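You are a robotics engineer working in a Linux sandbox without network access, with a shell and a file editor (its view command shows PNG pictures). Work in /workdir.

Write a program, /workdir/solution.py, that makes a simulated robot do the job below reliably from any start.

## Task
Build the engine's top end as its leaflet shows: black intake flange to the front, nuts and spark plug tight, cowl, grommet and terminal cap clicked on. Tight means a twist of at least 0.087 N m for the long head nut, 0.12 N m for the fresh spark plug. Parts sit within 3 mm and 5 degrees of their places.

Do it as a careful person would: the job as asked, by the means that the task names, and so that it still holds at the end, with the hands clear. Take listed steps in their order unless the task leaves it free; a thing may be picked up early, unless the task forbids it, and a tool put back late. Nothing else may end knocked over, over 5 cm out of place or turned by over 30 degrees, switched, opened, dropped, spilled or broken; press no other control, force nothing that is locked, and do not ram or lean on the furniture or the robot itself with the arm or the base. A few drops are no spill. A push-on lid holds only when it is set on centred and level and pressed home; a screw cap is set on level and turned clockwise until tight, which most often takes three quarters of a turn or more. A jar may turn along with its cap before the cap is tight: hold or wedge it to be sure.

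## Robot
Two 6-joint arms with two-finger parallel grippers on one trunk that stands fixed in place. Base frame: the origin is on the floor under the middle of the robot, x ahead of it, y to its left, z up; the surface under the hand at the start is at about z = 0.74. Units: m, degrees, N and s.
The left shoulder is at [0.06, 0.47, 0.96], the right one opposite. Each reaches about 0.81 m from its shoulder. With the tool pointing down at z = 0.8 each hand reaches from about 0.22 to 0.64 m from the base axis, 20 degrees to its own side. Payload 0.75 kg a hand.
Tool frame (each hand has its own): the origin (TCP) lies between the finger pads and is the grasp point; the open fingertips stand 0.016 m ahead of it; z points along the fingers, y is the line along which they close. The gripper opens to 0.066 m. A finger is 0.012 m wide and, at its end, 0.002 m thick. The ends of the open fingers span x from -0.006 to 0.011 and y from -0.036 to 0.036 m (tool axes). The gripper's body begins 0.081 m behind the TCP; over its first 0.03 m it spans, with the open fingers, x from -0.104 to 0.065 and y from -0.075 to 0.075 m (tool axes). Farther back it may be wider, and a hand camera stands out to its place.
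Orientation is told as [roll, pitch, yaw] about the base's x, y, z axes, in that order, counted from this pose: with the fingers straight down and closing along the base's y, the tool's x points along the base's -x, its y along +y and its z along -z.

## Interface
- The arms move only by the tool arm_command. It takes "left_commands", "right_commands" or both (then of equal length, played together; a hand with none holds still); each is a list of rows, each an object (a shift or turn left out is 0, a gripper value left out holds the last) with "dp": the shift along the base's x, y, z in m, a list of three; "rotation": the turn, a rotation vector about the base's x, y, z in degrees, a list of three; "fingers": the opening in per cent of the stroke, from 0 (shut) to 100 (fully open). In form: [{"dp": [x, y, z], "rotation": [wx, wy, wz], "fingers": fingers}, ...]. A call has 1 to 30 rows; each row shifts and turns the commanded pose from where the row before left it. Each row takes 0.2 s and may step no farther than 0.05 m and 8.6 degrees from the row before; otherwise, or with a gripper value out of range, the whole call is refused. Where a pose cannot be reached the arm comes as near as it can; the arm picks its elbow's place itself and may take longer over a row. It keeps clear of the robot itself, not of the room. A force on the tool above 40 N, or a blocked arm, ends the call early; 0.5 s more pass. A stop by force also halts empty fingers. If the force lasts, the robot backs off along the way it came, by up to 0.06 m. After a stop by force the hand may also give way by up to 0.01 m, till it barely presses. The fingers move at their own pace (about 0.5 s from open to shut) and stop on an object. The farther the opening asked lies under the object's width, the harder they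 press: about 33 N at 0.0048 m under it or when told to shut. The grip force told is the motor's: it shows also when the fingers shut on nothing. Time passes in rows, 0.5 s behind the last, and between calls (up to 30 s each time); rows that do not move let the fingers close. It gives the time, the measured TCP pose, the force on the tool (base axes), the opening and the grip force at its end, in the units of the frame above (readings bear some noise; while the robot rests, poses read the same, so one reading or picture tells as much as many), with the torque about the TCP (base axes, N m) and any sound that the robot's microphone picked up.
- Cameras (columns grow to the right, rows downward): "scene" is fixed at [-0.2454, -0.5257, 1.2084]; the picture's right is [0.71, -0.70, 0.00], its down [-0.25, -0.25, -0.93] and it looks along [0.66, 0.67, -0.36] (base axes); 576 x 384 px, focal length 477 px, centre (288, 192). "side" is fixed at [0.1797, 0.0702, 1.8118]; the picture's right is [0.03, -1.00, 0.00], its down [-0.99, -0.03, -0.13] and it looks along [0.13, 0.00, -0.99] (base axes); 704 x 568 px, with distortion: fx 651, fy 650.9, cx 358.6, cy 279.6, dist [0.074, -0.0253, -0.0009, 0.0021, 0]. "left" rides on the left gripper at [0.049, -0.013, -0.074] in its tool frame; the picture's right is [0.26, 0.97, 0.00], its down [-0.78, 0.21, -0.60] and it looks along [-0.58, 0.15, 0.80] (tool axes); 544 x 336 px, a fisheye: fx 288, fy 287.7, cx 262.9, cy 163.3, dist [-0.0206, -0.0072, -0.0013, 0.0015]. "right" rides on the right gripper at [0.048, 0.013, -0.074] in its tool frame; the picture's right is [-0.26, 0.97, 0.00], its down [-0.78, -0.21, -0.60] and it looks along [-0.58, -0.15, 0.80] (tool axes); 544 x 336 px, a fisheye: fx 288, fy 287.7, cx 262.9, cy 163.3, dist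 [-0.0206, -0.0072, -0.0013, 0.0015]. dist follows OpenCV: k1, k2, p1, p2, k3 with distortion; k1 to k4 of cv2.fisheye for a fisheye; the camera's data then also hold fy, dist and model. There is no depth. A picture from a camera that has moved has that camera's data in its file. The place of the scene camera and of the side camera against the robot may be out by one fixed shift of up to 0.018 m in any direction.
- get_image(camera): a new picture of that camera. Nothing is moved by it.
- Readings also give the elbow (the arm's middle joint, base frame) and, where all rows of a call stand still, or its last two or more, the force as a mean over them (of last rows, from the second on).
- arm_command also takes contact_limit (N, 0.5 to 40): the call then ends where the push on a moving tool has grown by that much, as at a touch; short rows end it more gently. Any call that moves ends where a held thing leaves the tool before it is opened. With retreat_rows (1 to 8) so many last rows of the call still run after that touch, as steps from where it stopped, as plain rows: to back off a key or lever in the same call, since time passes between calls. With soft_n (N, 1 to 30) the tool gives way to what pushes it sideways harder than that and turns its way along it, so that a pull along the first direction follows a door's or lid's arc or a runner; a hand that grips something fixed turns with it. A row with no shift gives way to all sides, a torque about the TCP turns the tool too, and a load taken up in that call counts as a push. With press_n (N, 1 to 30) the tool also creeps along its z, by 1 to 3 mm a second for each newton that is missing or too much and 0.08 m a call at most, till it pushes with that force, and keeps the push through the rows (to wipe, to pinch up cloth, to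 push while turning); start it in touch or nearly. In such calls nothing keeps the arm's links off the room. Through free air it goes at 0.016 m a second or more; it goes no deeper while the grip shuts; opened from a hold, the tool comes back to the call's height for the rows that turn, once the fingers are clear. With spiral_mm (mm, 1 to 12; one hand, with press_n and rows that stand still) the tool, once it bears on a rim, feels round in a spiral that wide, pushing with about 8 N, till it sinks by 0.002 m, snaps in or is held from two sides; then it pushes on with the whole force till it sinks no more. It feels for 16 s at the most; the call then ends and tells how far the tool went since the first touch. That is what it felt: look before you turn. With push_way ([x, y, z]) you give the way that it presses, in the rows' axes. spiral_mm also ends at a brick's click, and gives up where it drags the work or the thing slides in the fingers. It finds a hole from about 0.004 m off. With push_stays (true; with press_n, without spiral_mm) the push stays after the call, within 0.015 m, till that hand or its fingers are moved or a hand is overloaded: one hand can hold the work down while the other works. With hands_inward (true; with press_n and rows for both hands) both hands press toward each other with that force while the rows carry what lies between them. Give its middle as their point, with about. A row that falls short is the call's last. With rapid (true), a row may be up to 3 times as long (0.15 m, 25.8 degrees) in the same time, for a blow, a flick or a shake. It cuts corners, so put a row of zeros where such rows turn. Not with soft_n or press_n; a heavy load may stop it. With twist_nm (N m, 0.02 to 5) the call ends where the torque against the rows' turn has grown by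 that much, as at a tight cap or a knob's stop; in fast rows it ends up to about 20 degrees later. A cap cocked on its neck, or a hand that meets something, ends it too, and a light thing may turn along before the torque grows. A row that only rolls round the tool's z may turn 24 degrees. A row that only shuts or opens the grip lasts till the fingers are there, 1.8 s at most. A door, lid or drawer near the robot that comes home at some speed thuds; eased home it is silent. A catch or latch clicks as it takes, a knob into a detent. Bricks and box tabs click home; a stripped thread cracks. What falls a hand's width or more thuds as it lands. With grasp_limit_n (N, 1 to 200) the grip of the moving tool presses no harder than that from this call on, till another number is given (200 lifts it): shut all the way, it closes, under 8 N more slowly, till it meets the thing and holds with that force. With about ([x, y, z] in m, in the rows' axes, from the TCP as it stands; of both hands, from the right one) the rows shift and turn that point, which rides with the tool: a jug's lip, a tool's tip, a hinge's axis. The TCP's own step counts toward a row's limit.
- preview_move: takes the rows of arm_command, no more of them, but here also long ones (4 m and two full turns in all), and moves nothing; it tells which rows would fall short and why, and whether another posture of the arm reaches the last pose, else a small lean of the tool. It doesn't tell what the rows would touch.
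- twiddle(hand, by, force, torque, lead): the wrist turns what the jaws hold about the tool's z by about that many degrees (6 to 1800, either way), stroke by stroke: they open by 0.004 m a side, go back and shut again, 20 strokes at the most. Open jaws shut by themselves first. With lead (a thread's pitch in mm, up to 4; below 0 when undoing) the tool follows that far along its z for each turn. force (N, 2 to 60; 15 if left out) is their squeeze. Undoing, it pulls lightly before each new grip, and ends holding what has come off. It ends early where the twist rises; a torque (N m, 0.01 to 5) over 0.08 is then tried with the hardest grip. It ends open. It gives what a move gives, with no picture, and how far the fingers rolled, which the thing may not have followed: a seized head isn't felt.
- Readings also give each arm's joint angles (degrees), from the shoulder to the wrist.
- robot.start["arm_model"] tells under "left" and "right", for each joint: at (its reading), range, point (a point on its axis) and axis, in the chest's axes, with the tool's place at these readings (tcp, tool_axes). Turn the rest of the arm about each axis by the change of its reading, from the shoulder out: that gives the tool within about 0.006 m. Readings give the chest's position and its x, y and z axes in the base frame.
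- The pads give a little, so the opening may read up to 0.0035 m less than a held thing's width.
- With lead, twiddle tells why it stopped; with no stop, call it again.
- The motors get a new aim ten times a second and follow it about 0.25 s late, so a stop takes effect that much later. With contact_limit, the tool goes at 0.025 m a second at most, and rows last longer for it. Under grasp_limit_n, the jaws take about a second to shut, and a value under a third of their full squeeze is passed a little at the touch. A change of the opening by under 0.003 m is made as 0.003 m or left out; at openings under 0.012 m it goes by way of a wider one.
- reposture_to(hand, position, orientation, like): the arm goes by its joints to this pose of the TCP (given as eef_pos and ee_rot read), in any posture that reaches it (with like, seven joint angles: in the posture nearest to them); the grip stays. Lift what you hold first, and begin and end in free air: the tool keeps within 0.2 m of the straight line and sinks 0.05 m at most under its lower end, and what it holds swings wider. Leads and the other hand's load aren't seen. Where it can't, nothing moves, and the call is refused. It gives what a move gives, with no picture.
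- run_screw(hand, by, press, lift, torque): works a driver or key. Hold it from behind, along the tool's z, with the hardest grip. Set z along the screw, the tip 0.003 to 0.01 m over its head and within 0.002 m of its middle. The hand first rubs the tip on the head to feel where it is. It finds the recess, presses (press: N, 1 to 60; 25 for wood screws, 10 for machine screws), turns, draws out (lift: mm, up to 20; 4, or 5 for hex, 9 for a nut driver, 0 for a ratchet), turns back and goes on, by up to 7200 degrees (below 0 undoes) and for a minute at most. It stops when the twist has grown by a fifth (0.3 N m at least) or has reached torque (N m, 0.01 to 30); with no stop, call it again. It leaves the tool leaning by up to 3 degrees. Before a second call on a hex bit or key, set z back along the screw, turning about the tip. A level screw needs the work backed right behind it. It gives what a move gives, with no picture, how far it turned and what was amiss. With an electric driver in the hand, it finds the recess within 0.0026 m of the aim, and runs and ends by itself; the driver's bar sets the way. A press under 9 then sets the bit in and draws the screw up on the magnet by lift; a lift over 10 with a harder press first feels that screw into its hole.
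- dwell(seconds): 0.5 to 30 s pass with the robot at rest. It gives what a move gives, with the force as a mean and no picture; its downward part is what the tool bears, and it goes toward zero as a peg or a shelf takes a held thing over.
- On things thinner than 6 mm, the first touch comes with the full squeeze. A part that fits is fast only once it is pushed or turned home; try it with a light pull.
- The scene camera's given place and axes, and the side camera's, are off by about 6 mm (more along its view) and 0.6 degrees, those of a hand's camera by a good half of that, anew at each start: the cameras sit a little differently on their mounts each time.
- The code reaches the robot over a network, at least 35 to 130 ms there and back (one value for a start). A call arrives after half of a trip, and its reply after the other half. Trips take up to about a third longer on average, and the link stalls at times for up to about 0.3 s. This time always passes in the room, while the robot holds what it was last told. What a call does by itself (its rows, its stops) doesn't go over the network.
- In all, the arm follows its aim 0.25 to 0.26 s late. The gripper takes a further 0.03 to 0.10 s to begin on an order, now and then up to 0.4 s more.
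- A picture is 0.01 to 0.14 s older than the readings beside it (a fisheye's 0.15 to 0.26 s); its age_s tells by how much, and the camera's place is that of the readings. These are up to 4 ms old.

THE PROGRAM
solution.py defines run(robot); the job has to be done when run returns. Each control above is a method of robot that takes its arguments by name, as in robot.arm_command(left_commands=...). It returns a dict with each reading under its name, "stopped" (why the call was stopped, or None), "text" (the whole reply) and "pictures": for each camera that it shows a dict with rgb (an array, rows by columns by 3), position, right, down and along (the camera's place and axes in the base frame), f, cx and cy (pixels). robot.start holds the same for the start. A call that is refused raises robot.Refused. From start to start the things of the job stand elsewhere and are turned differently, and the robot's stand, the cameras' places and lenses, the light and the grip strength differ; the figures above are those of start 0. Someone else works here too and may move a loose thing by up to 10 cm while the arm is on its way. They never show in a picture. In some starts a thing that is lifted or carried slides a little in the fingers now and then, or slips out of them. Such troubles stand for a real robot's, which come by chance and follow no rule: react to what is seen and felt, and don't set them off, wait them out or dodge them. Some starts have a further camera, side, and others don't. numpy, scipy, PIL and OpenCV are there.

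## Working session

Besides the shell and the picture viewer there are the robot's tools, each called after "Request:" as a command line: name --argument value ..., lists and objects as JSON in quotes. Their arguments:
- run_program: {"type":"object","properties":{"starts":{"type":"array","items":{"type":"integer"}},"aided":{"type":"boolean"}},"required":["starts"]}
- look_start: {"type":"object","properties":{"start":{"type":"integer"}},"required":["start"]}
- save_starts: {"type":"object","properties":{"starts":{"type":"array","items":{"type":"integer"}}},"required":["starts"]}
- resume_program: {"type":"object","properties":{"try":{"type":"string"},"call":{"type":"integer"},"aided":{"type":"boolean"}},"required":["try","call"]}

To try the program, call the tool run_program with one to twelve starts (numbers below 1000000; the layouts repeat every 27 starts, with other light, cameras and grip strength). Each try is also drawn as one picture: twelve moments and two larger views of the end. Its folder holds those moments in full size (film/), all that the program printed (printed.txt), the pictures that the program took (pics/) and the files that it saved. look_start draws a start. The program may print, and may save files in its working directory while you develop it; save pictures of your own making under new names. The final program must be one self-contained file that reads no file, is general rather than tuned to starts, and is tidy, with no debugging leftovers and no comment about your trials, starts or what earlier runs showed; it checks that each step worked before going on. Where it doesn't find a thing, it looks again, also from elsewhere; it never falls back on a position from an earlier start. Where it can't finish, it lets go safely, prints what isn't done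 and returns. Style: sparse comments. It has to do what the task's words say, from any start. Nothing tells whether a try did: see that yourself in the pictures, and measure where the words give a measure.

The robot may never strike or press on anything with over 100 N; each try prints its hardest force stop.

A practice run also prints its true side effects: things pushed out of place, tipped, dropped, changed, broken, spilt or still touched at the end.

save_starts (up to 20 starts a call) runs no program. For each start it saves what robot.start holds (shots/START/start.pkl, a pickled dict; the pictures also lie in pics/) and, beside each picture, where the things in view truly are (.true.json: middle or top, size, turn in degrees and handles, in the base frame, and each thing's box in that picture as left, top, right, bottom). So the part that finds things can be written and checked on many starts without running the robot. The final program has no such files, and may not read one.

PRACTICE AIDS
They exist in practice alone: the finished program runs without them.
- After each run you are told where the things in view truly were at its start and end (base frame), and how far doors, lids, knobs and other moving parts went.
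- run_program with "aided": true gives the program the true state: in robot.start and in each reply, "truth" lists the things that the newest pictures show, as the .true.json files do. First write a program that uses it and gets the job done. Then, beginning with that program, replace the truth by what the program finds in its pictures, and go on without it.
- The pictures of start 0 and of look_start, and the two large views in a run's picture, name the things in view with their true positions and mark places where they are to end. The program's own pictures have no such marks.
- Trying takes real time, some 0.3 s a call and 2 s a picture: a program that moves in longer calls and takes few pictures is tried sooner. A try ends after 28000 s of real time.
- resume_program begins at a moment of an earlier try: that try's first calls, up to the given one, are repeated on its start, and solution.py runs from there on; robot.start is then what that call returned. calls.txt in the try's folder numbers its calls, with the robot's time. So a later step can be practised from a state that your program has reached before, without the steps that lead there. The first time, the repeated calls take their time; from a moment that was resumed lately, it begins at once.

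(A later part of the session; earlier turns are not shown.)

```bash
cd /workdir && cat w/src/e_arm.py w/src/c_parts.py
```

```text
# ---------------------------------------------------------------- the arms

class Calibration:
    """Takes joint readings to the true pose of the fingers, learned from pictures of the engine."""
    SPREAD = np.r_[0.3, 0.3, 4, 60, 60, 4, 0.01, 3, 3, 3, 3, 3, 0.02, 0.15, 0.15, 0.8, 0.8, 0.02, 0.3, 0.3, 0.3, 0.6, 0.6, 0.6]

    def __init__(self, shoulder):
        self.shoulder, self.values, self.sights = shoulder, np.zeros(24), []

    def terms(self, values):
        return nudged(self.shoulder, values[:6]), values[6:12], values[12:18], nudged(np.eye(4), values[18:])

    def hand(self, q, values=None, torques=None):
        base, zero, flex, tool = self.terms(self.values if values is None else values)
        return base @ links(q + zero + flex * (weight_torques(q) if torques is None else torques))[2] @ tool

    def joints(self, T):
        base, zero, flex, tool = self.terms(self.values)
        q = joints_for(inverse(base) @ T @ inverse(tool)) - zero
        return q - flex * weight_torques(q)

    def learn(self, q, T, information):
        slack = np.linalg.inv(information + np.diag(spread(10, 50.0) ** -2)) + np.diag(spread(0.1, 0.4) ** 2)
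        self.sights.append((q, T, np.linalg.inv(np.linalg.cholesky(slack))))
        Q, seen, weights = map(np.array, zip(*self.sights))
        torques = weight_torques(Q)

        def misfit(values):
            miss = np.einsum('nij,nj->ni', weights, offset(seen, self.hand(Q, values, torques)))
            miss *= (1 + (miss ** 2).sum(1, keepdims=True) / 40) ** -0.25
            return np.r_[miss.ravel(), values / self.SPREAD]
        self.values = least_squares(misfit, self.values, x_scale=self.SPREAD, max_nfev=12).x


class Arm:
    """One arm. Its joints trail their command by a sag and a band of friction, which every move allows for."""
    GIVE = np.array([0.3, 0.28, 0.45, 1.3, 1.2, 1.5])
    LEAST = np.array([0.2, 0.15, 0.15, 0, 0, 0])
    AMPLE = np.array([0.4, 0.9, 1.2, 0.9, 1.2, 3])

    def __init__(self, rig, side):
        self.rig, self.side = rig, side
        s = 1 if side == 'left' else -1
        self.shoulder = shift(60, s * 470, 960)
        self.parked = joints_for(inverse(self.shoulder) @ tool_pose((330, s * 370, 1040), -s * 20, 3))
        self.calibration = Calibration(shift(-500, 0, -740) @ self.shoulder)
        self.mount = inverse(self.shoulder @ links(self.q)[2]) @ camera_pose(rig.robot.start['pictures'][side])
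        self.command, self.bias, self.drift = self.q, np.zeros(6), np.eye(4)
        self.held, self.held_gap, self.slipped = None, 0.0, False

    def reading(self, name):
        return np.array(self.rig.reply[f'{self.side}_{name}'], float)

    @property
    def q(self):
        T = np.eye(4)
        T[:3, :3] = Rotation.from_euler('xyz', self.reading('ee_rot'), degrees=True).as_matrix()
        return joints_for(inverse(self.shoulder) @ shift(*self.reading('eef_pos') * 1000) @ T @ DOWN)

    @property
    def hand(self):
        return self.hand_at(self.q)

    @property
    def pose(self):
        """Lets the arm stand as the parent frame of what it holds."""
        return self.hand

    def hand_at(self, q):
        return self.drift @ self.calibration.hand(q)

    def joints(self, T):
        return self.calibration.joints(inverse(self.drift) @ T)

    @property
    def gap(self):
        return float(self.reading('finger_gap')) * 1000

    @property
    def base(self):
        return self.calibration.terms(self.calibration.values)[0]

    @property
    def is_parked(self):
        return np.abs(self.q - self.parked).max() < 3

    def leans(self, T):
        """Turns about the point of a hand at T: eight ways round for each degree."""
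        point = shift(*carry(T, self.point))
        return point @ LEANS @ inverse(point)

    def reach(self, T):
        """Joint readings for T. Where it is out of reach, the hand leans as little as it has to."""
        Q = self.joints(self.leans(T) @ T)
        possible = joint_margin(Q) > -3
        if not possible.any():
            raise Trouble(f'the {self.side} arm cannot reach that far')
        return Q[possible.argmax()]

    def jacobian(self, q, point):
        """How a point of the hand moves for a degree of each joint."""
        points = carry(self.calibration.hand(q + 0.01 * np.eye(7, 6)), [point])[:, 0]
        return (points[:6] - points[6]).T / 0.01

    def finished(self, reply, command):
        """False where the robot stopped early."""
        self.command = self.q if reply['stopped'] else np.array(command, float)
        if self.held and (self.gap < 0.4 * self.held_gap or 'left the tool' in str(reply['stopped'])):
            self.slipped = True
            raise Trouble(f'the {self.held.kind.name} slipped from the fingers')
        return not reply['stopped']

    def order(self, command):
        """Commands the joints outright. Rows add up their errors; this does not."""
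        T = self.shoulder @ links(command)[2]
        like = np.insert(command * ([-1, 1, 1, -1, 1, -1] if self.side == 'left' else 1), 2, 0)
        angles = Rotation.from_matrix((T @ DOWN)[:3, :3]).as_euler('xyz', degrees=True)
        try:
            reply = self.rig.call('reposture_to', hand=self.side, position=list(T[:3, 3] / 1000), orientation=list(angles), like=list(like))
        except Trouble as trouble:
            log('REFUSED', trouble, command.round())
            return self.play([command])
        return self.finished(reply, command)

    def play(self, steps, **options):
        """Plays joint commands as rows; a plain number among them sets the fingers' gap."""
        rows, last = [], self.command
        for step in steps:
            if np.ndim(step):
                d = offset(links(step)[2], links(last)[2])
                count = int(max(norm(d[:3]) / 8.5, norm(d[3:]) / 48)) + 1
                rows += [dict(dp=list(d[3:] / 1000 / count), rotation=list(d[:3] / count))] * count
                last = step
            else:
                rows.append(dict(fingers=float(np.clip(step / WIDE * 100, 0, 100))))
        return all(self.finished(self.rig.call('arm_command', **{self.side + '_commands': rows[i:i + 30]}, **options), last)
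                   for i in range(0, len(rows), 30))

    def command_for(self, q, start):
        """The command that takes the joints from start to q."""
        load, way = weight_torques(q), np.clip((q - start) / 0.15, -1, 1)
        sag = np.array([0, 0.12 + 0.138 * load[1], 0.46, 0.9 * load[3], 0.07, 0])
        band = np.array([0.12, 0.2 + 0.09 * load[1], 0.46, 0.22, 0.26, 0.2])
        return q - sag + way * band - self.bias

    def bumped(self):
        """Notes where the hand met something, and gives the trouble to raise."""
        self.rig.bumps.append(carry(self.hand, self.point)[:2])
        return Trouble(f'the {self.side} arm was stopped on its way')

    def move(self, q):
        if not self.order(self.command_for(q, self.q)):
            raise self.bumped()

    def follow(self, path, **options):
        """Moves the joints through these readings in one sweep, with gaps among them as in play."""
        last, steps = self.q, []
        for step in path:
            steps.append(self.command_for(step, last) if np.ndim(step) else step)
            last = step if np.ndim(step) else last
        return self.play(steps, **options)

    @property
    def point(self):
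        """The point of the hand whose place matters most."""
        return self.held.local[:3, 3] if self.held else TIP

    def miss(self, T):
        return carry(self.hand, self.point) - carry(T, self.point)

    def step(self, T):
        """One short move to T. The coarse big joints stay put where the others can make up for them."""
        q = self.reach(T)
        idle, J = np.abs(self.q - q) < self.LEAST, self.jacobian(q, self.point) * [[1], [1], [0.4]]
        change, free = (self.q - q) * idle, J * ~idle
        self.move(q + change - np.linalg.solve(free.T @ free + 0.4 * np.eye(6), free.T @ J @ change))

    def steer(self, T):
        """Goes straight to T, after a first short step that takes up the slack of the joints."""
        start = self.hand
        d = offset(T, start)
        length = max(norm(d[3:]), 2 * norm(d[:3]))
        for part in ([2.5 / length] if length > 7 else []) + list(np.linspace(0, 1, int(length / 30) + 2)[1:]):
            self.step(nudged(start, d * part))

    def land(self, T, height, tolerance=0.8):
        """Comes down to T from that height, after it has learned in the air above how the joints trail on such a way.

        The hand turns a little as it sinks, so that no joint stands still and sticks.
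        """
        q = self.reach(T)
        T = self.hand_at(q)
        leans = self.leans(T)[16:24]
        near, far = self.joints(shift(z=height) @ leans @ T), self.joints(shift(z=height + 6) @ leans @ leans @ T)
        lively = np.sqrt(np.clip((far - near) * (near - q) / self.AMPLE ** 2, 0, 1)).sum(1)
        best = np.argmax(lively + 0.2 * np.sign(near - q)[:, 2] + 0.3 * np.minimum(joint_margin(far), 0))
        for k in range(4):
            self.move(far[best])
            self.move(near[best])
            miss = self.miss(shift(z=height) @ T)
            self.bias = np.clip(self.bias + np.linalg.pinv(self.jacobian(q, self.point)) @ miss / (k + 1.3), -0.5, 0.5)
            if norm(miss * [1, 1, 0.5]) < tolerance:
                break
        self.move(q)
        log('land', k, miss.round(1), self.miss(T).round(1), 'q2 %.0f lively %.1f' % (q[2], lively[best]), 'F', self.reading('force').round())
        return self.miss(T)

    def fingers(self, gap, force=None):
        self.play([gap, gap], **({} if force is None else dict(grasp_limit_n=force)))

    def strain(self, point, force):
        """What the command has to lead the soft joints by to press with this force at a point of the hand."""
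        return self.GIVE * np.degrees(force @ self.jacobian(self.q, point)) / 1000

    def shove(self, point, force):
        return self.play([self.command + self.strain(point, force)])

    def feel(self, T):
        """Where the held part rests on a rim above T, rubs it round on that rim till it drops."""
        for radius in 0.8, 1.5, 2.2, 1.1, 2.8:
            height, press = self.miss(T)[2], self.strain(self.point, [0, 0, -6])
            if height < 2.8:
                break
            self.follow([self.reach(shift(x, y, height) @ T) + press for x, y in circle(radius, count=9)])
            log('feel', radius, self.miss(T).round(1), 'F', self.reading('force').round())

    def relax(self):
        """Stops pressing on whatever the hand touches."""
        self.move(self.q)

    def trust(self, view):
        """Takes the hand's pose as it was found in a picture."""
        self.drift = view.hand.local @ inverse(self.calibration.hand(view.q))

    def look(self):
        self.rig.rest()
        picture = self.rig.call('get_image', camera=self.side)['pictures'][self.side]
        view = View(picture, self.hand, self.mount, self.gap)
        view.arm, view.q = self, self.q
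        return view


def camera_pose(picture):
    T = shift(*np.array(picture['position']) * 1000)
    T[:3, :3] = Rotation.from_matrix(np.c_[picture['right'], picture['down'], picture['along']]).as_matrix()
    return T


class Rig:
    def __init__(self, robot):
        self.robot, self.reply, self.still, self.clicks, self.bumps = robot, dict(robot.start), False, 0, []
        self.left, self.right = self.arms = Arm(self, 'left'), Arm(self, 'right')

    def call(self, name, **arguments):
        try:
            reply = getattr(self.robot, name)(**arguments)
        except self.robot.Refused as refusal:
            raise Trouble(f'the robot refused: {refusal}') from refusal
        self.reply.update({k: v for k, v in reply.items() if k != 'pictures'})
        self.still = name in ('dwell', 'get_image')
        self.clicks += any('snap' in line or 'click' in line for line in reply['text'].splitlines() if line.startswith('heard'))
        return reply

    def rest(self):
        """Pictures come late, so the arms have to stand for a moment first."""
        if not self.still:
            self.call('dwell', seconds=0.5)

    def other(self, arm):
        return self.right if arm is self.left else self.left


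# ---------------------------------------------------------------- the hand and the engine

LENS_RIM = 1.02
TIP = np.array([3.0, 0.0, 16.75])
WIDE = 66.0


def finger_solids(gap, show=''):
    """Each finger is a wedge under a thick root; its pad leans in toward the tip."""
    out = []
    for s in (1, -1):
        def section(x0, x1, y0, y1):
            return rectangle(x1 - x0, y1 - y0, x=(x0 + x1) / 2, y=s * (gap + y0 + y1) / 2)
        waist = section(-23.6, 15.2, 5.3, 25.2)
        out.append(Solid(waist, -52, 0, section(-4.75, 4.7, 0.1, 2.8), show=show, place=shift(*TIP)))
        out.append(Solid(section(-31, 27, 7, 30), -72, -52, waist, show='', place=shift(*TIP)))
    return out


def finger_lines(gap):
    """The edges of the fingers that their own camera sees."""
    def pad(x, slope, back):
        return [x + slope * back, gap / 2 + 0.07 + 0.101 * back, -back]

    def flank(back):
        return [4.69 + 0.2026 * back, gap / 2 + 2.79 + 0.431 * back, -back]
    lines = [(pad(-4.76, -0.362, 2), pad(-4.76, -0.362, 58), 22), (flank(2), flank(50), 22),
             (pad(-2.8, 0, 0), pad(2.7, 0, 0), 8), (pad(6.1, 0, 71.8), pad(17.1, 0, 71.8), 6),
             (pad(-4.91, 0.2026, 28), pad(-4.91, 0.2026, 58), 10), (pad(5.36, -0.364, 28), pad(5.36, -0.364, 50), 8)]
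    return Wires([(TIP + np.multiply(a, [1, s, 1]), TIP + np.multiply(b, [1, s, 1]), n) for a, b, n in lines for s in (1, -1)])


STUDS = 20.0 * np.array([(1, 1), (-1, 1), (-1, -1), (1, -1)])
DECK, PISTON_TOP, STUD_TOP = 81.85, 109.95, 156.9
CRANK = shift(z=46) @ turn('y', 90)
CRANKCASE = Shape(
    Solid(rectangle(111.3, 131.4, x=9.8), 0.7, 5, pitch=4),
    Solid(rectangle(56.4, 60.4, 6), DECK - 8, DECK, holes=[(0, 0, 18.45)], show='thc'),
    Solid(rectangle(62, 62), 5, DECK - 6, show=''),
    Solid(rectangle(44, 96), 5, 14, show=''),
    rod(16.78, DECK - 8, PISTON_TOP, show='tsc'),
    rod(42, 28, 61, place=CRANK, show=''), rod(18, -44, -28, place=CRANK, show=''), rod(7, -60, -44, place=CRANK, show=''),
    *[rod(2.57, DECK, STUD_TOP - 1.4, x=x, y=y, show='s', pitch=2.5) for x, y in STUDS],
    *[rod(2.75, STUD_TOP - 1.4, STUD_TOP, 1.6, x=x, y=y, pitch=0.4) for x, y in STUDS],
    *[rod(4.75, 5, 9.7, x=9.8 + 46.15 * a, y=56 * b, pitch=4) for a in (1, -1) for b in (1, -1)])


# ---------------------------------------------------------------- the parts

def tool_pose(point, azimuth, tilt, roll=0.0):
    """The tool at a point, leaning by tilt from straight down so that it points along the azimuth."""
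    return shift(*point) @ turn('z', azimuth) @ turn('y', -np.asarray(tilt)) @ turn('z', roll) @ DOWN


def grips(point, width, azimuths=(0,), bite=5.0, tilts=range(-60, 61, 6), dislike=0, asides=(0,)):
    """Ways to hold a part at a point that lies bite behind the fingertips: pose of the tool, width, cost, and False for no pinch."""
    return [(tool_pose(point, azimuth, tilt) @ shift(*[aside, 0, bite] - TIP), width,
             dislike + 4 * abs(aside) + abs(tilt) * (0.3 if tilt > 0 else 0.45), False)
            for aside in asides for azimuth in azimuths for tilt in tilts]


def pinches(width, azimuth, dislike, per_degree=1.5):
    """Ways to take a thin part off a surface, with the fingertips' lower corner on that surface."""
    out = []
    for side in 1, -1:
        for tilt, inset in (0, 3.7), (0, 2.2), (6, 0.5), (12, 0), (18, 0), (26, -0.5), (34, -0.5):
            tool = tool_pose((-side * inset, 0, 0.4), 0, side * tilt) @ shift(*-TIP - [side * 4.7, 0, 0])
            out.append((turn('z', azimuth) @ tool, width, dislike + per_degree * tilt + 5 * (3.7 - inset), True))
    return out


def endwise(length, radius):
    """Ways to hold a part that lies on its side by its two ends."""
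    return [(turn('z', spin) @ shift(z=length / 2) @ turn('x', 90) @ tool, *rest) for spin in range(0, 360, 90)
            for tool, *rest in grips((0, 0, radius), length, bite=3, tilts=range(-48, 49, 12), dislike=20)]


def stud_holes(radius):
    return [(x, y, radius) for x, y in STUDS]


class Kind:
    """A sort of thing, in a frame at the middle of its foot.

    It looks the same when turned by period (0: round) or, if it flips, upside down. It may stand at any of the levels,
    or lie with its axis at the height lies, or in one of its falls: pairs of a slant and a spin about its axis.
    sure is the share of its edges that has to show.
    """

    def __init__(self, name, period, *solids, tint, sure, count=1, squeeze=200, ways=(), flips=False, lies=None, levels=(0,), falls=()):
        self.name, self.period, self.squeeze, self.flips, self.lies = name, period, squeeze, flips, lies
        self.tint, self.sure, self.count = np.array(tint), sure, count
        self.shape = Shape(*solids)
        self.height, self.radius = float(self.shape.corners[:, 2].max()), float(norm(self.shape.corners[:, :2]).max())
        if ways:
            self.tools, self.widths, self.costs, self.pinched = map(np.array, zip(*ways))
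        self.turns = turn('z', np.arange(0, 360, period or 15))
        self.twins = EVERY_15 if period == 60 else self.turns  # the jaws turn a hexagon to their own yaw
        if flips:
            self.twins = np.r_[self.twins, shift(z=self.height) @ turn('x', 180) @ self.twins]
        yaws = np.arange(0, period or 1, min(20, 300 / self.radius))
        self.rests = [shift(z=z) @ turn('z', yaw) for z in levels for yaw in yaws]
        if lies:
            self.rests += [self.lying(yaw) for yaw in range(0, 180 if flips else 360, 12)]
        self.falls = [self.slanted(yaw, *fall) for fall in falls
                      for yaw in (yaws if fall[0] == 180 else np.arange(0, 360, min(12, 200 / self.radius)))]

    def slanted(self, yaw, slant, spin):
        T = turn('z', yaw) @ turn('y', slant) @ turn('z', spin) @ shift(z=-self.height / 2)
        return shift(z=-carry(T, self.shape.corners)[:, 2].min()) @ T

    def lying(self, yaw):
        return shift(z=self.lies) @ turn('z', yaw) @ turn('y', 90) @ turn('z', 30) @ shift(z=-self.height / 2)


STEEP = range(-138, 139, 6)
FLAT = range(30, 61, 6)
OVER = [tilt for tilt in range(-174, 181, 6) if abs(tilt) > 40]
RIB = 15.0
BORE = [(0, 0, 17.13)] + stud_holes(3.47)
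INTAKE = shift(z=23) @ turn('y', -90)

BASE_GASKET = Kind(
    'base gasket', 180,
    Solid(rectangle(55.8, 59.8, 6), 0, 1.5, holes=[(0, 0, 19.1)] + stud_holes(3.75)),
    ways=grips((0, 0, 0.7), 60, bite=8, dislike=4) + grips((0, 0, 0.7), 56, [90], 8) + grips((0, -15, 0.7), 56, [90], 8, FLAT, 20)
    + pinches(60, 0, 30) + pinches(56, 90, 30),
    squeeze=6, levels=(0, RIB), tint=(0, -0.5, -0.1), sure=0.6)
BARREL = Kind(
    'barrel', 360,
    Solid(rectangle(56.6, 60.4, 6.7), 1, 12.2, holes=BORE, show='bhc'), Solid(rectangle(58.1, 64, 7.5), 12.2, 47.8, holes=BORE, show='tsc'),
    Solid(rectangle(53.8, 53.8, 5.9), 47.8, 48, holes=BORE, show='thc'),
    Solid(rectangle(23, 27.8, 3), 29, 34.2, place=INTAKE, show='ts'), rod(6, 34.2, 34.3, place=INTAKE, show='t'),
    ways=grips((0, 0, 42), 58, [90, 270], 4) + grips((0, 24, 41), 16, [0, 180], 6, dislike=15)
    + grips((0, -24, 41), 16, [0, 180], 6, dislike=15) + grips((0, 0, 25), 64, [0, 180], 0, OVER, 70) + endwise(48, 23),
    falls=[(90, 0), (90, 90), (90, 180), (90, 270), (180, 0)], tint=(-0.15, -0.03, 0.09), sure=0.52)
COPPER_GASKET = Kind(
    'copper gasket', 180,
    Solid(rectangle(53.9, 53.9, 6), 0, 1, holes=[(0, 0, 17.6)] + stud_holes(3.75)),
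    ways=grips((0, 0, 0.5), 54, [0, 90], 8) + pinches(54, 0, 30, 12) + pinches(54, 90, 30, 12),
    squeeze=6, levels=(0, RIB), tint=(-0.2, 0.25, -0.17), sure=0.6)
COPPER_GASKET.rests = [rest for rest in COPPER_GASKET.rests if abs(rest[0, 0]) > 0.68]  # it is square, and goes on turned as it lies
HEAD = Kind(
    'head', 180,
    Solid(rectangle(58, 64, 7.2), 2.2, 13.8, holes=stud_holes(3.62), show='tbshc'), Solid(rectangle(54, 54, 6), 0, 2.2, show=''),
    rod(11.3, 13.8, 27.2, show='ts'), rod(8, 27.2, 27.25, holes=[(0, 0, 7.07)], show='hc'),
    ways=grips((0, 0, 22.5), 22, range(0, 180, 15), 4) + grips((0, 0, 7), 58, [90], 2, OVER, 30) + endwise(13.8, 24),
    falls=[(90, 0), (90, 90), (180, 0)], tint=(-0.15, -0.04, 0.11), sure=0.5)
WASHER = Kind(
    'washer', 0,
    rod(6.95, 0, 1.6, holes=[(0, 0, 3.46)], show='tbhc', pitch=1),
    ways=grips((0, 0, 0.8), 14, bite=3.3, asides=(0, -2, 2)) + pinches(14, 0, 15),
    count=4, squeeze=12, flips=True, levels=(0, 6, RIB), tint=(0, -0.03, 0.13), sure=0.62)
WASHER.rests += [shift(z=z) @ turn('z', yaw) @ turn('x', slant) for z, slant in ((9.6, 31), (11, 45)) for yaw in range(0, 360, 90)]
NUT = Kind(
    'nut', 60,
    Solid(polygon(10, 6), 0, 16, holes=[(0, 0, 2.97)], show='tbshc', pitch=1),
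    ways=grips((0, 0, 11), 10, bite=3, tilts=STEEP) + grips((0, 0, 10), 10, bite=1, tilts=STEEP, dislike=6),
    count=4, flips=True, lies=5.0, tint=(-0.25, 0.08, -0.35), sure=0.4)
PLUG = Kind(
    'spark plug', 60,
    rod(6.65, 0, 7.85, show='bs'), rod(8.95, 7.85, 11.9, show='bs'), Solid(polygon(18.9, 6), 11.9, 19, show='tbsc'),
    rod(7.35, 19, 25.8, 5.3, show='s'), rod(5.3, 25.8, 36.9, show='ts'), rod(2.85, 39, 45.1, show='ts'),
    ways=grips((0, 0, 16.5), 19, bite=3, tilts=STEEP) + grips((0, 0, 32), 10.6, bite=4, tilts=STEEP, dislike=25),
    lies=9.5, levels=(0, 4.7), falls=[(slant, 30) for slant in (55, 74, 104, 118)], tint=(-0.1, 0, 0.07), sure=0.44)
COWL = Kind(
    'cowl', 180,
    Solid(rectangle(64.8, 70.9, 9.1), 0, 32.7, holes=[(0, 0, 14.7)], show='tbs'), rod(18.8, 32.7, 43, holes=[(0, 0, 14.7)], show='tshc'),
    *[Solid(rectangle(43.5, 3, y=y), 32.6, 32.7, show='t') for y in (-30.1, -24.05, 24.05, 30.1)],
    ways=grips((0, 0, 39.5), 37.6, range(0, 180, 15), 3) + grips((0, 0, 40.5), 37.6, [0, 90], 1, OVER, 20)
    + grips((0, 0, 15), 64.8, [90], 0, OVER, 90) + endwise(32.7, 31),
    falls=[(90, 0), (90, 90), (180, 0)], tint=(-0.9, 0.84, 0.2), sure=0.5)
GROMMET = Kind(
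    'grommet', 0,
    rod(20.9, 6.6, 13.4, holes=[(0, 0, 11.7)], show='tbs'), rod(20.9, 13.4, 15, 18.3, holes=[(0, 0, 11.7)], show='th'),
    rod(14.5, 0, 6.6, holes=[(0, 0, 11.8)], show='bsh'),
    ways=grips((0, 0, 11), 41.8, bite=2.5) + grips((-11, 0, 11), 39, bite=2.5, tilts=FLAT, dislike=20)
    + grips((0, 16.3, 11), 9.2, bite=2.5, dislike=25) + grips((0, -16.3, 11), 9.2, bite=2.5, dislike=25)
    + grips((0, 0, 8.5), 41.8, [0], 1.5, OVER, 20),
    squeeze=10, falls=[(90, 0), (180, 0)], tint=(-1.05, 0, 0.08), sure=0.55)
CAP = Kind(
    'terminal cap', 0,
    rod(8.7, 0, 30, show='bs'), rod(8.7, 30, 32.5, 6.4, show='tbs'), rod(8, 0, 0.1, holes=[(0, 0, 6)], show='hc'),
    ways=grips((0, 0, 23), 17.4, bite=4, tilts=STEEP), lies=8.7, tint=(-0.45, 0.42, -0.45), sure=0.6)

RACK_RIBS, RAIL_RIBS = (-66, -22, 22, 66), (-60, -30, 30, 60)
RACK = Kind(
    'washer rack', 180,
    Solid(rectangle(24, 160), 0, 6, show='tsc'), *[Solid(rectangle(24, 8.4, y=y), 6, RIB, show='tsc') for y in RACK_RIBS],
    tint=(-0.2, 0.1, -0.09), sure=0.46)
RAILS = Kind(
    'gasket rails', 180,
    Solid(rectangle(40, 160), 0, 6, show='tsc'), *[Solid(rectangle(40, 8, y=y), 6, RIB, show='tsc') for y in RAIL_RIBS],
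    tint=(-0.2, 0.1, -0.12), sure=0.36)
BLOCK = Kind('plug block', 90, Solid(rectangle(34, 34), 0, 15.6, show='tbsc'), tint=(-0.4, 0.13, -0.14), sure=0.55)

GASKETS, HOLDERS = (BASE_GASKET, COPPER_GASKET), (RAILS, RACK, BLOCK)
KINDS = BARREL, COWL, BASE_GASKET, COPPER_GASKET, HEAD, GROMMET, *HOLDERS, CAP, PLUG, NUT, WASHER
# What tells a part from its reverse: the barrel's orange port and the cap's dark mouth.
MARKS = {BARREL: (INTAKE @ shift(z=34.5), turn('z', 180), (0, 1, -1), 0.35), CAP: (DOWN, shift(z=CAP.height) @ DOWN, (-1, 0, 0), 1.02)}
SHARES_GROUND = {RAILS: GASKETS, BASE_GASKET: (RAILS,), COPPER_GASKET: (RAILS,), PLUG: (BLOCK,), WASHER: (RACK, RAILS)}


class Part(Frame):
    def __init__(self, kind, pose):
        super().__init__(pose, kind.shape)
        self.kind, self.mounted, self.staged, self.doubted = kind, False, False, False

    @property
    def middle(self):
        return carry(self.pose, [0, 0, self.kind.height / 2])

    @property
    def foot(self):
        return self.pose[2, 3]

    @property
    def sure(self):
        """A washer that leans is dull and shows less."""
        return self.kind.sure * (0.7 if self.kind is WASHER and abs(self.pose[2, 2]) < 0.92 else 1)

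    def settle(self):
        """Takes a resting part as level where its lean is too small to be real."""
        axis, middle = self.pose[:3, 2] * np.sign(self.pose[2, 2]), self.middle
        if norm(axis[:2]) * max(self.kind.radius, self.kind.height) < 1.3:
            self.local = nudged(self.local, np.r_[np.degrees(np.cross(axis, [0, 0, 1])), 0, 0, 0])
            self.local = shift(*middle - self.middle) @ self.local


class Seat:
    """Where a part goes. On the way down it has to pass gates, each from an upper height of its foot to a lower."""

    def __init__(self, kind, z, gates, clear=STUD_TOP, xy=(0, 0), drop=0.0, lead=None):
        self.kind, self.pose, self.gates, self.clear, self.drop, self.lead = kind, shift(*xy, z), gates, clear, drop, lead
        self.z, self.part, self.done, self.clicks = z, None, False, 0

    def is_met(self):
        """Whether its part is on it, or hangs where the next part or a turn will bring it down."""
        miss = (self.part.pose - self.pose)[:3, 3]
        slant = 42 if self.kind is WASHER else 25 if self.kind.height < 3 else 7
        return norm(miss[:2]) < 3 and miss[2] < self.drop + 2.5 and lean(self.part.pose) < slant


def seats():
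    head, plate, plug_top = DECK + 50.5, DECK + 64.5, 198.0
    crosswise = STUDS[[0, 2, 1, 3]]
    return [Seat(BASE_GASKET, DECK, [(STUD_TOP, 150)], drop=15),
            Seat(BARREL, DECK + 1.5, [(STUD_TOP, 148), (PISTON_TOP, 103)]),
            Seat(COPPER_GASKET, DECK + 49.5, [(STUD_TOP, 149)], drop=10),
            Seat(HEAD, head, [(STUD_TOP, 149)]),
            *[Seat(WASHER, plate, [(STUD_TOP, 152.8)], xy=xy, drop=7.3) for xy in crosswise],
            *[Seat(NUT, plate + 1.6, [(STUD_TOP, 152)], xy=xy, drop=6.4, lead=1.0) for xy in crosswise],
            Seat(PLUG, 152.8, [(161.7, 155)], clear=165, drop=5, lead=1.25),
            Seat(COWL, 136.2, [(146.5, 141)], clear=plug_top, drop=1),
            Seat(GROMMET, 174, [(179.2, 176)], clear=plug_top, drop=2),
            Seat(CAP, 182, [(190.5, 184.5)], clear=plug_top, drop=1.7)]
```

```bash
cd /workdir && diff w/src_059/m_hands.py w/src/m_hands.py; cat w/ed.py w/lint.py w/sm.py; cat w/src/f_room.py | sed -n 1,150p
```

```text
5c5
< PINCH = {WASHER: 3.0, BASE_GASKET: 1.6, COPPER_GASKET: 1.1}
---
> PINCH = {WASHER: (3.0, 6), BASE_GASKET: (1.8, 3), COPPER_GASKET: (1.8, 1)}
75d74
<     return miss[2] < 3.6
88a88,97
> def shut_on(arm, kind, width, pinch):
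>     if pinch:
>         squeeze, force = PINCH[kind]
>         arm.shove(TIP, [0, 0, -5])
>         arm.fingers(width - squeeze, 200)  # with the limit at once, the fingers would stall on the surface
>         arm.fingers(0, force)
>     else:
>         arm.fingers(width - 5.5 if kind is GROMMET else 0, kind.squeeze)
> 
> 
114,116c123,127
<         arm.fingers(width - PINCH[kind], 200)  # a limit would stall the fingers on the surface
<     elif come_down(arm, T, 1.7 * part.pose[:2, 2] * np.sign(part.pose[2, 2]) * (kind is WASHER)):
<         arm.fingers(width - 4 if kind is GROMMET else 0, kind.squeeze)
---
>     else:
>         come_down(arm, T, 1.7 * part.pose[:2, 2] * np.sign(part.pose[2, 2]) * (kind is WASHER))
>     height = arm.miss(T)[2]
>     if height < 3.6:
>         shut_on(arm, kind, width, pinch)
118c129
<     if not width - 5 < arm.gap < width + 2 + 0.1 * width * (kind.period == 60) or arm.reading('grip_force') < 1.5:
---
>     if not width - (8 if kind is GROMMET else 5) < arm.gap < width + 2 + 0.1 * width * (kind.period == 60) or arm.reading('grip_force') < 1.5:
121c132
<         raise Trouble(f'the fingers missed the {kind.name}')
---
>         raise arm.bumped() if height > 12 else Trouble(f'the fingers missed the {kind.name}')
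140c151,156
<     log('set down', offset(part.pose, goal).round(1), 'F', arm.reading('force').round())
---
>     log('set down', offset(part.pose, goal).round(1), 'F', arm.reading('force').round(), 'miss', arm.miss(lowest()).round(1))
>     if arm.miss(lowest())[2] > 7:
>         trouble = arm.bumped()
>         arm.relax()
>         lift(arm, 30)
>         raise trouble
def sub(f,a,b,n=1):
    f=f if '/' in f or f.endswith('.py') else __import__('glob').glob('/workdir/w/src/%s_*.py'%f)[0]
    s=open(f).read(); assert s.count(a)>=1,(f,a); assert n!=1 or s.count(a)==1,(f,a,s.count(a)); open(f,'w').write(s.replace(a,b))
def between(f,a,b,new):
    f=f if '/' in f or f.endswith('.py') else __import__('glob').glob('/workdir/w/src/%s_*.py'%f)[0]
    s=open(f).read(); assert s.count(a)==1,(f,a,s.count(a)); i=s.index(a); j=s.index(b,i+1) if b else len(s); open(f,'w').write(s[:i]+new+s[j:])
import ast,builtins,sys,symtable
src=open('/workdir/solution.py').read(); top=symtable.symtable(src,'s','exec'); G={s.get_name() for s in top.get_symbols() if s.is_assigned() or s.is_imported()}|set(dir(builtins)); used=set()
def walk(t):
    for s in t.get_symbols():
        if s.is_referenced() and (s.is_global() or t is top):
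            used.add(s.get_name())
            if s.get_name() not in G: print('undefined',s.get_name(),'in',t.get_name())
    for c in t.get_children(): walk(c)
walk(top); print('unused:',sorted(G-used-set(dir(builtins))))
for f in ast.walk(ast.parse(src)):
    if isinstance(f,ast.FunctionDef):
        st={n.id for n in ast.walk(f) if isinstance(n,ast.Name) and isinstance(n.ctx,ast.Store)}|{a.arg for a in f.args.args}; ld={n.id for n in ast.walk(f) if isinstance(n,ast.Name) and isinstance(n.ctx,ast.Load)}
        if st-ld-{'_','self'}: print('unused local',f.name,st-ld-{'_','self'})
import sys,glob,re
# sm.py run [starts]: one line for each start
for d in sorted(glob.glob('/workdir/runs/%03d_start*'%int(sys.argv[1])),key=lambda d:int(d.split('start')[-1])):
    s=int(d.split('start')[-1])
    if sys.argv[2:] and str(s) not in sys.argv[2:]: continue
    out=[]; cur=None; hov=0
    try: lines=open(d+'/log.txt').read().split('\n')
    except: continue
    for l in lines:
        m=re.search(r'=== deliver (\d+) (\w+)',l)
        if m:
            hov=0
            if m[1]!=cur: cur=m[1]; out.append(' '+cur)
            else: out.append('+')
        elif 'TROUBLE' in l:
            t=l.split('TROUBLE ')[1]; t=re.sub(r'the (base gasket|copper gasket|spark plug|terminal cap|washer|nut|barrel|head|cowl|grommet) ?','',t)
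            out.append('<%s@%s>'%(' '.join(t.replace('the ','').replace('is ','').split()[:3]),l[1:l.index('|')]))
        elif 'STOPPED' in l: out.append('FAIL')
        elif 'REFUSED' in l: out.append('r')
        elif ' STOP ' in l and 'force' in l: out.append('F')
        elif 'Traceback' in l: out.append('CRASH')
        elif '] hover' in l:
            hov+=1
            if hov>1+(cur=='1'): out.append('h')
    print('%d(%d):'%(s,s%27)+''.join(out))


# ---------------------------------------------------------------- keeping clear

def skin(solids, pitch):
    """Points spread over the faces of four-sided solids."""
    points = []
    for solid in solids:
        low, high = solid.corners[:4], solid.corners[4:]
        for t in np.linspace(0, 1, int(norm(high - low).max() / pitch) + 2):
            ring = low + t * (high - low)
            for a, b in zip(ring, np.roll(ring, -1, 0)):
                points.append(np.linspace(a, b, int(norm(b - a) / pitch) + 1, endpoint=False))
    return np.concatenate(points)


PALM_SOLIDS = [*[Solid(s * np.array([(38, 0), (24, 75), (-24, 75), (-38, 0)]), -108, -80, show='') for s in (1, -1)],
               Solid(rectangle(34, 50, x=49), -108, -80, show=''), Solid(rectangle(70, 56, x=-70), -150, -88, show=''),
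               Solid(rectangle(70, 70), -230, -108, show='')]
PALM = skin(PALM_SOLIDS, 18)
BALLS = np.array([(0, 0, -5, 38), (0, 35, -55, 38), (0, -35, -55, 38), (0, 45, -105, 45), (0, -45, -105, 45),
                  (-72, 0, -115, 45), (45, 0, -92, 38), (0, 0, -165, 48)], float)


@lru_cache
def finger_skin(gap, pitch):
    return skin(finger_solids(gap), pitch)


def finger_ridges(gap):
    """Points along the long edges of the fingers' ends."""
    return np.concatenate([np.linspace(s.corners[4:], s.corners[:4], 40)[:11].reshape(-1, 3) for s in finger_solids(gap)[::2]])


def hand_shape(gap):
    return Shape(*finger_solids(gap, 's'), *PALM_SOLIDS)


def forearm(arm, Q):
    elbow, wrist, _ = (arm.base @ T for T in links(Q))
    t = np.linspace(0, 1, 9)[:, None]
    return elbow[..., None, :3, 3] * t + wrist[..., None, :3, 3] * (1 - t)


def balls(arm, Q):
    return np.concatenate([carry(arm.calibration.hand(Q), BALLS[:, :3]), forearm(arm, Q)], -2), np.r_[BALLS[:, 3], [45] * 9]


def apart(arm, Q, other, q=None):
    """Room between this arm, at each of the readings Q, and the other."""
    (here, r), (there, s) = balls(arm, Q), balls(other, other.q if q is None else q)
    return (norm(here[..., None, :] - there) - r[:, None] - s).min((-1, -2))


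def widened(image, radius):
    pitch = radius // 4
    steps = square_grid(radius - pitch)
    disc = (norm(steps) < radius - pitch + 0.3) & ((steps % max(pitch, 1) == 0) | (np.abs(steps) == radius - pitch)).all(-1)
    return cv2.dilate(cv2.dilate(image, np.ones((2 * pitch + 1,) * 2, np.uint8)), disc.astype(np.uint8))


class Relief:
    """The height of everything on the table on a 1 mm grid, and how deep the robot would reach into it."""
    CORNER, SIZE = np.array([-400, -480]), (840, 1120)

    def __init__(self, bodies, floor):
        self.heights = floor.copy()
        for body in bodies:
            for solid in body.shape.solids:
                corners, T = carry(body.pose, solid.corners), body.pose @ solid.place
                cells = np.clip(corners[:, :2] - self.CORNER, 0, np.array(self.SIZE) - 2)
                (x0, y0), (x1, y1) = cells.min(0).astype(int), cells.max(0).astype(int) + 2
                mask = np.zeros((x1 - x0, y1 - y0), np.uint8)
                cv2.fillConvexPoly(mask, cv2.convexHull(np.round(cells - [x0, y0]).astype(np.int32)[:, ::-1].copy()), 1)
                if lean(T) < 10 and solid.holes and solid.holes[0][2] > 10:
                    cv2.circle(mask, tuple(np.round(T[:2, 3] - self.CORNER - [x0, y0]).astype(int)[::-1].tolist()), int(solid.holes[0][2]), 0, -1)
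                patch = self.heights[x0:x1, y0:y1]
                patch[mask > 0] = np.maximum(patch[mask > 0], corners[:, 2].max())
        self.maps = {0: self.heights}

    def depth(self, points, margin):
        if margin not in self.maps:
            self.maps[margin] = widened(self.heights, margin)
        i, j = (np.clip((points[..., k] - (self.CORNER[k] - 0.5)).astype(np.int32), 0, self.SIZE[k] - 1) for k in (0, 1))
        return np.maximum((self.maps[margin].take(i * self.SIZE[1] + j) - points[..., 2]).max(-1), 0)

    def arm_depth(self, arm, Q, margin=0):
        palm = carry(arm.calibration.hand(Q), PALM) - [0, 0, 4 + margin]
        return np.maximum(self.depth(palm, 10 + margin), self.depth(forearm(arm, Q) - [0, 0, 40 + margin], 36))

    def reach_depth(self, arm, Q, margin):
        """The same for the whole arm with its fingers and its load."""
        points = finger_skin(round(arm.gap), 9)
        if arm.held:
            points = np.r_[points, carry(arm.held.local, arm.held.shape.corners[::2])]
        fingers = carry(arm.calibration.hand(Q), points) - [0, 0, margin]
        return np.maximum(self.depth(fingers, 4 + margin), self.arm_depth(arm, Q, margin))


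def arc(start, goal, pace=1.0):
    """Joint readings from start to goal, evenly by the joints and a row apart."""
    poses = links(np.linspace(start, goal, 9))[2]
    d = offset(poses[1:], poses[:-1])
    count = max(norm(d[:, :3]).sum() / 6.5, norm(d[:, 3:]).sum() / 28, np.abs(goal - start).max() / 8) / pace
    return np.linspace(start, goal, int(count + 0.999) + 1)[1:]


def sweep(arm, path):
    """A long move through free air."""
    arm.bias, arm.drift = np.zeros(6), np.eye(4)
    if not arm.follow(path):
        raise arm.bumped()
    arm.move(path[-1])


def raised(q, height):
    """Joint readings with the hand that much higher, drawn in where the arm would have to stretch."""
    T = shift(z=height) @ links(q)[2]
    wrist = T[:3, 3] - HAND * T[:3, 2]
    T[:2, 3] -= unit(wrist[:2]) * max(0, norm(wrist[:2]) - np.sqrt(max(590 ** 2 - wrist[2] ** 2, 0)))
    up = joints_for(T)
    return np.clip(np.where(np.abs(up - q) < 60, up, q), JOINT_LOW + 3, JOINT_HIGH - 3) if height else q


def route(arm, goal, relief):
    """Way points to the goal by the joints, and how near the way comes to anything."""
    start, best = arm.q, None
    for first, last in sorted(np.ndindex(5, 5), key=sum):
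        stops = [start, raised(start, 55 * first), raised(goal, 55 * last), goal]
        Q = np.concatenate([[start]] + [arc(a, b, 0.5) for a, b in zip(stops, stops[1:])])
        gap = apart(arm, Q, arm.rig.other(arm))
        risk = np.maximum(relief.reach_depth(arm, Q, 1), -gap)
        cost = 30 * risk.sum() + relief.reach_depth(arm, Q, 14).sum() + np.maximum(25 - gap, 0).sum() + 0.5 * len(Q)
        if best is None or cost < best[0]:
            best = cost, stops, risk[3:-2].max(initial=0)
        if cost <= 0.5 * len(Q):
            break
    return best[1:]


def travel(arm, goal, relief, make_way=True):
    """Goes to these joint readings clear of all things. The other arm makes way if it has to and holds nothing."""
    stops, risk = route(arm, goal, relief)
    other = arm.rig.other(arm)
    if risk > 6 and make_way and not (other.held or other.is_parked):
        travel(other, other.parked, relief, False)
        stops, risk = route(arm, goal, relief)
    if risk > 6:
        raise Trouble(f'the {arm.side} arm has no free way')
    sweep(arm, [q for a, b in zip(stops, stops[1:]) for q in arc(a, b, 0.7 if arm.held else 1.0)] or [goal])
```

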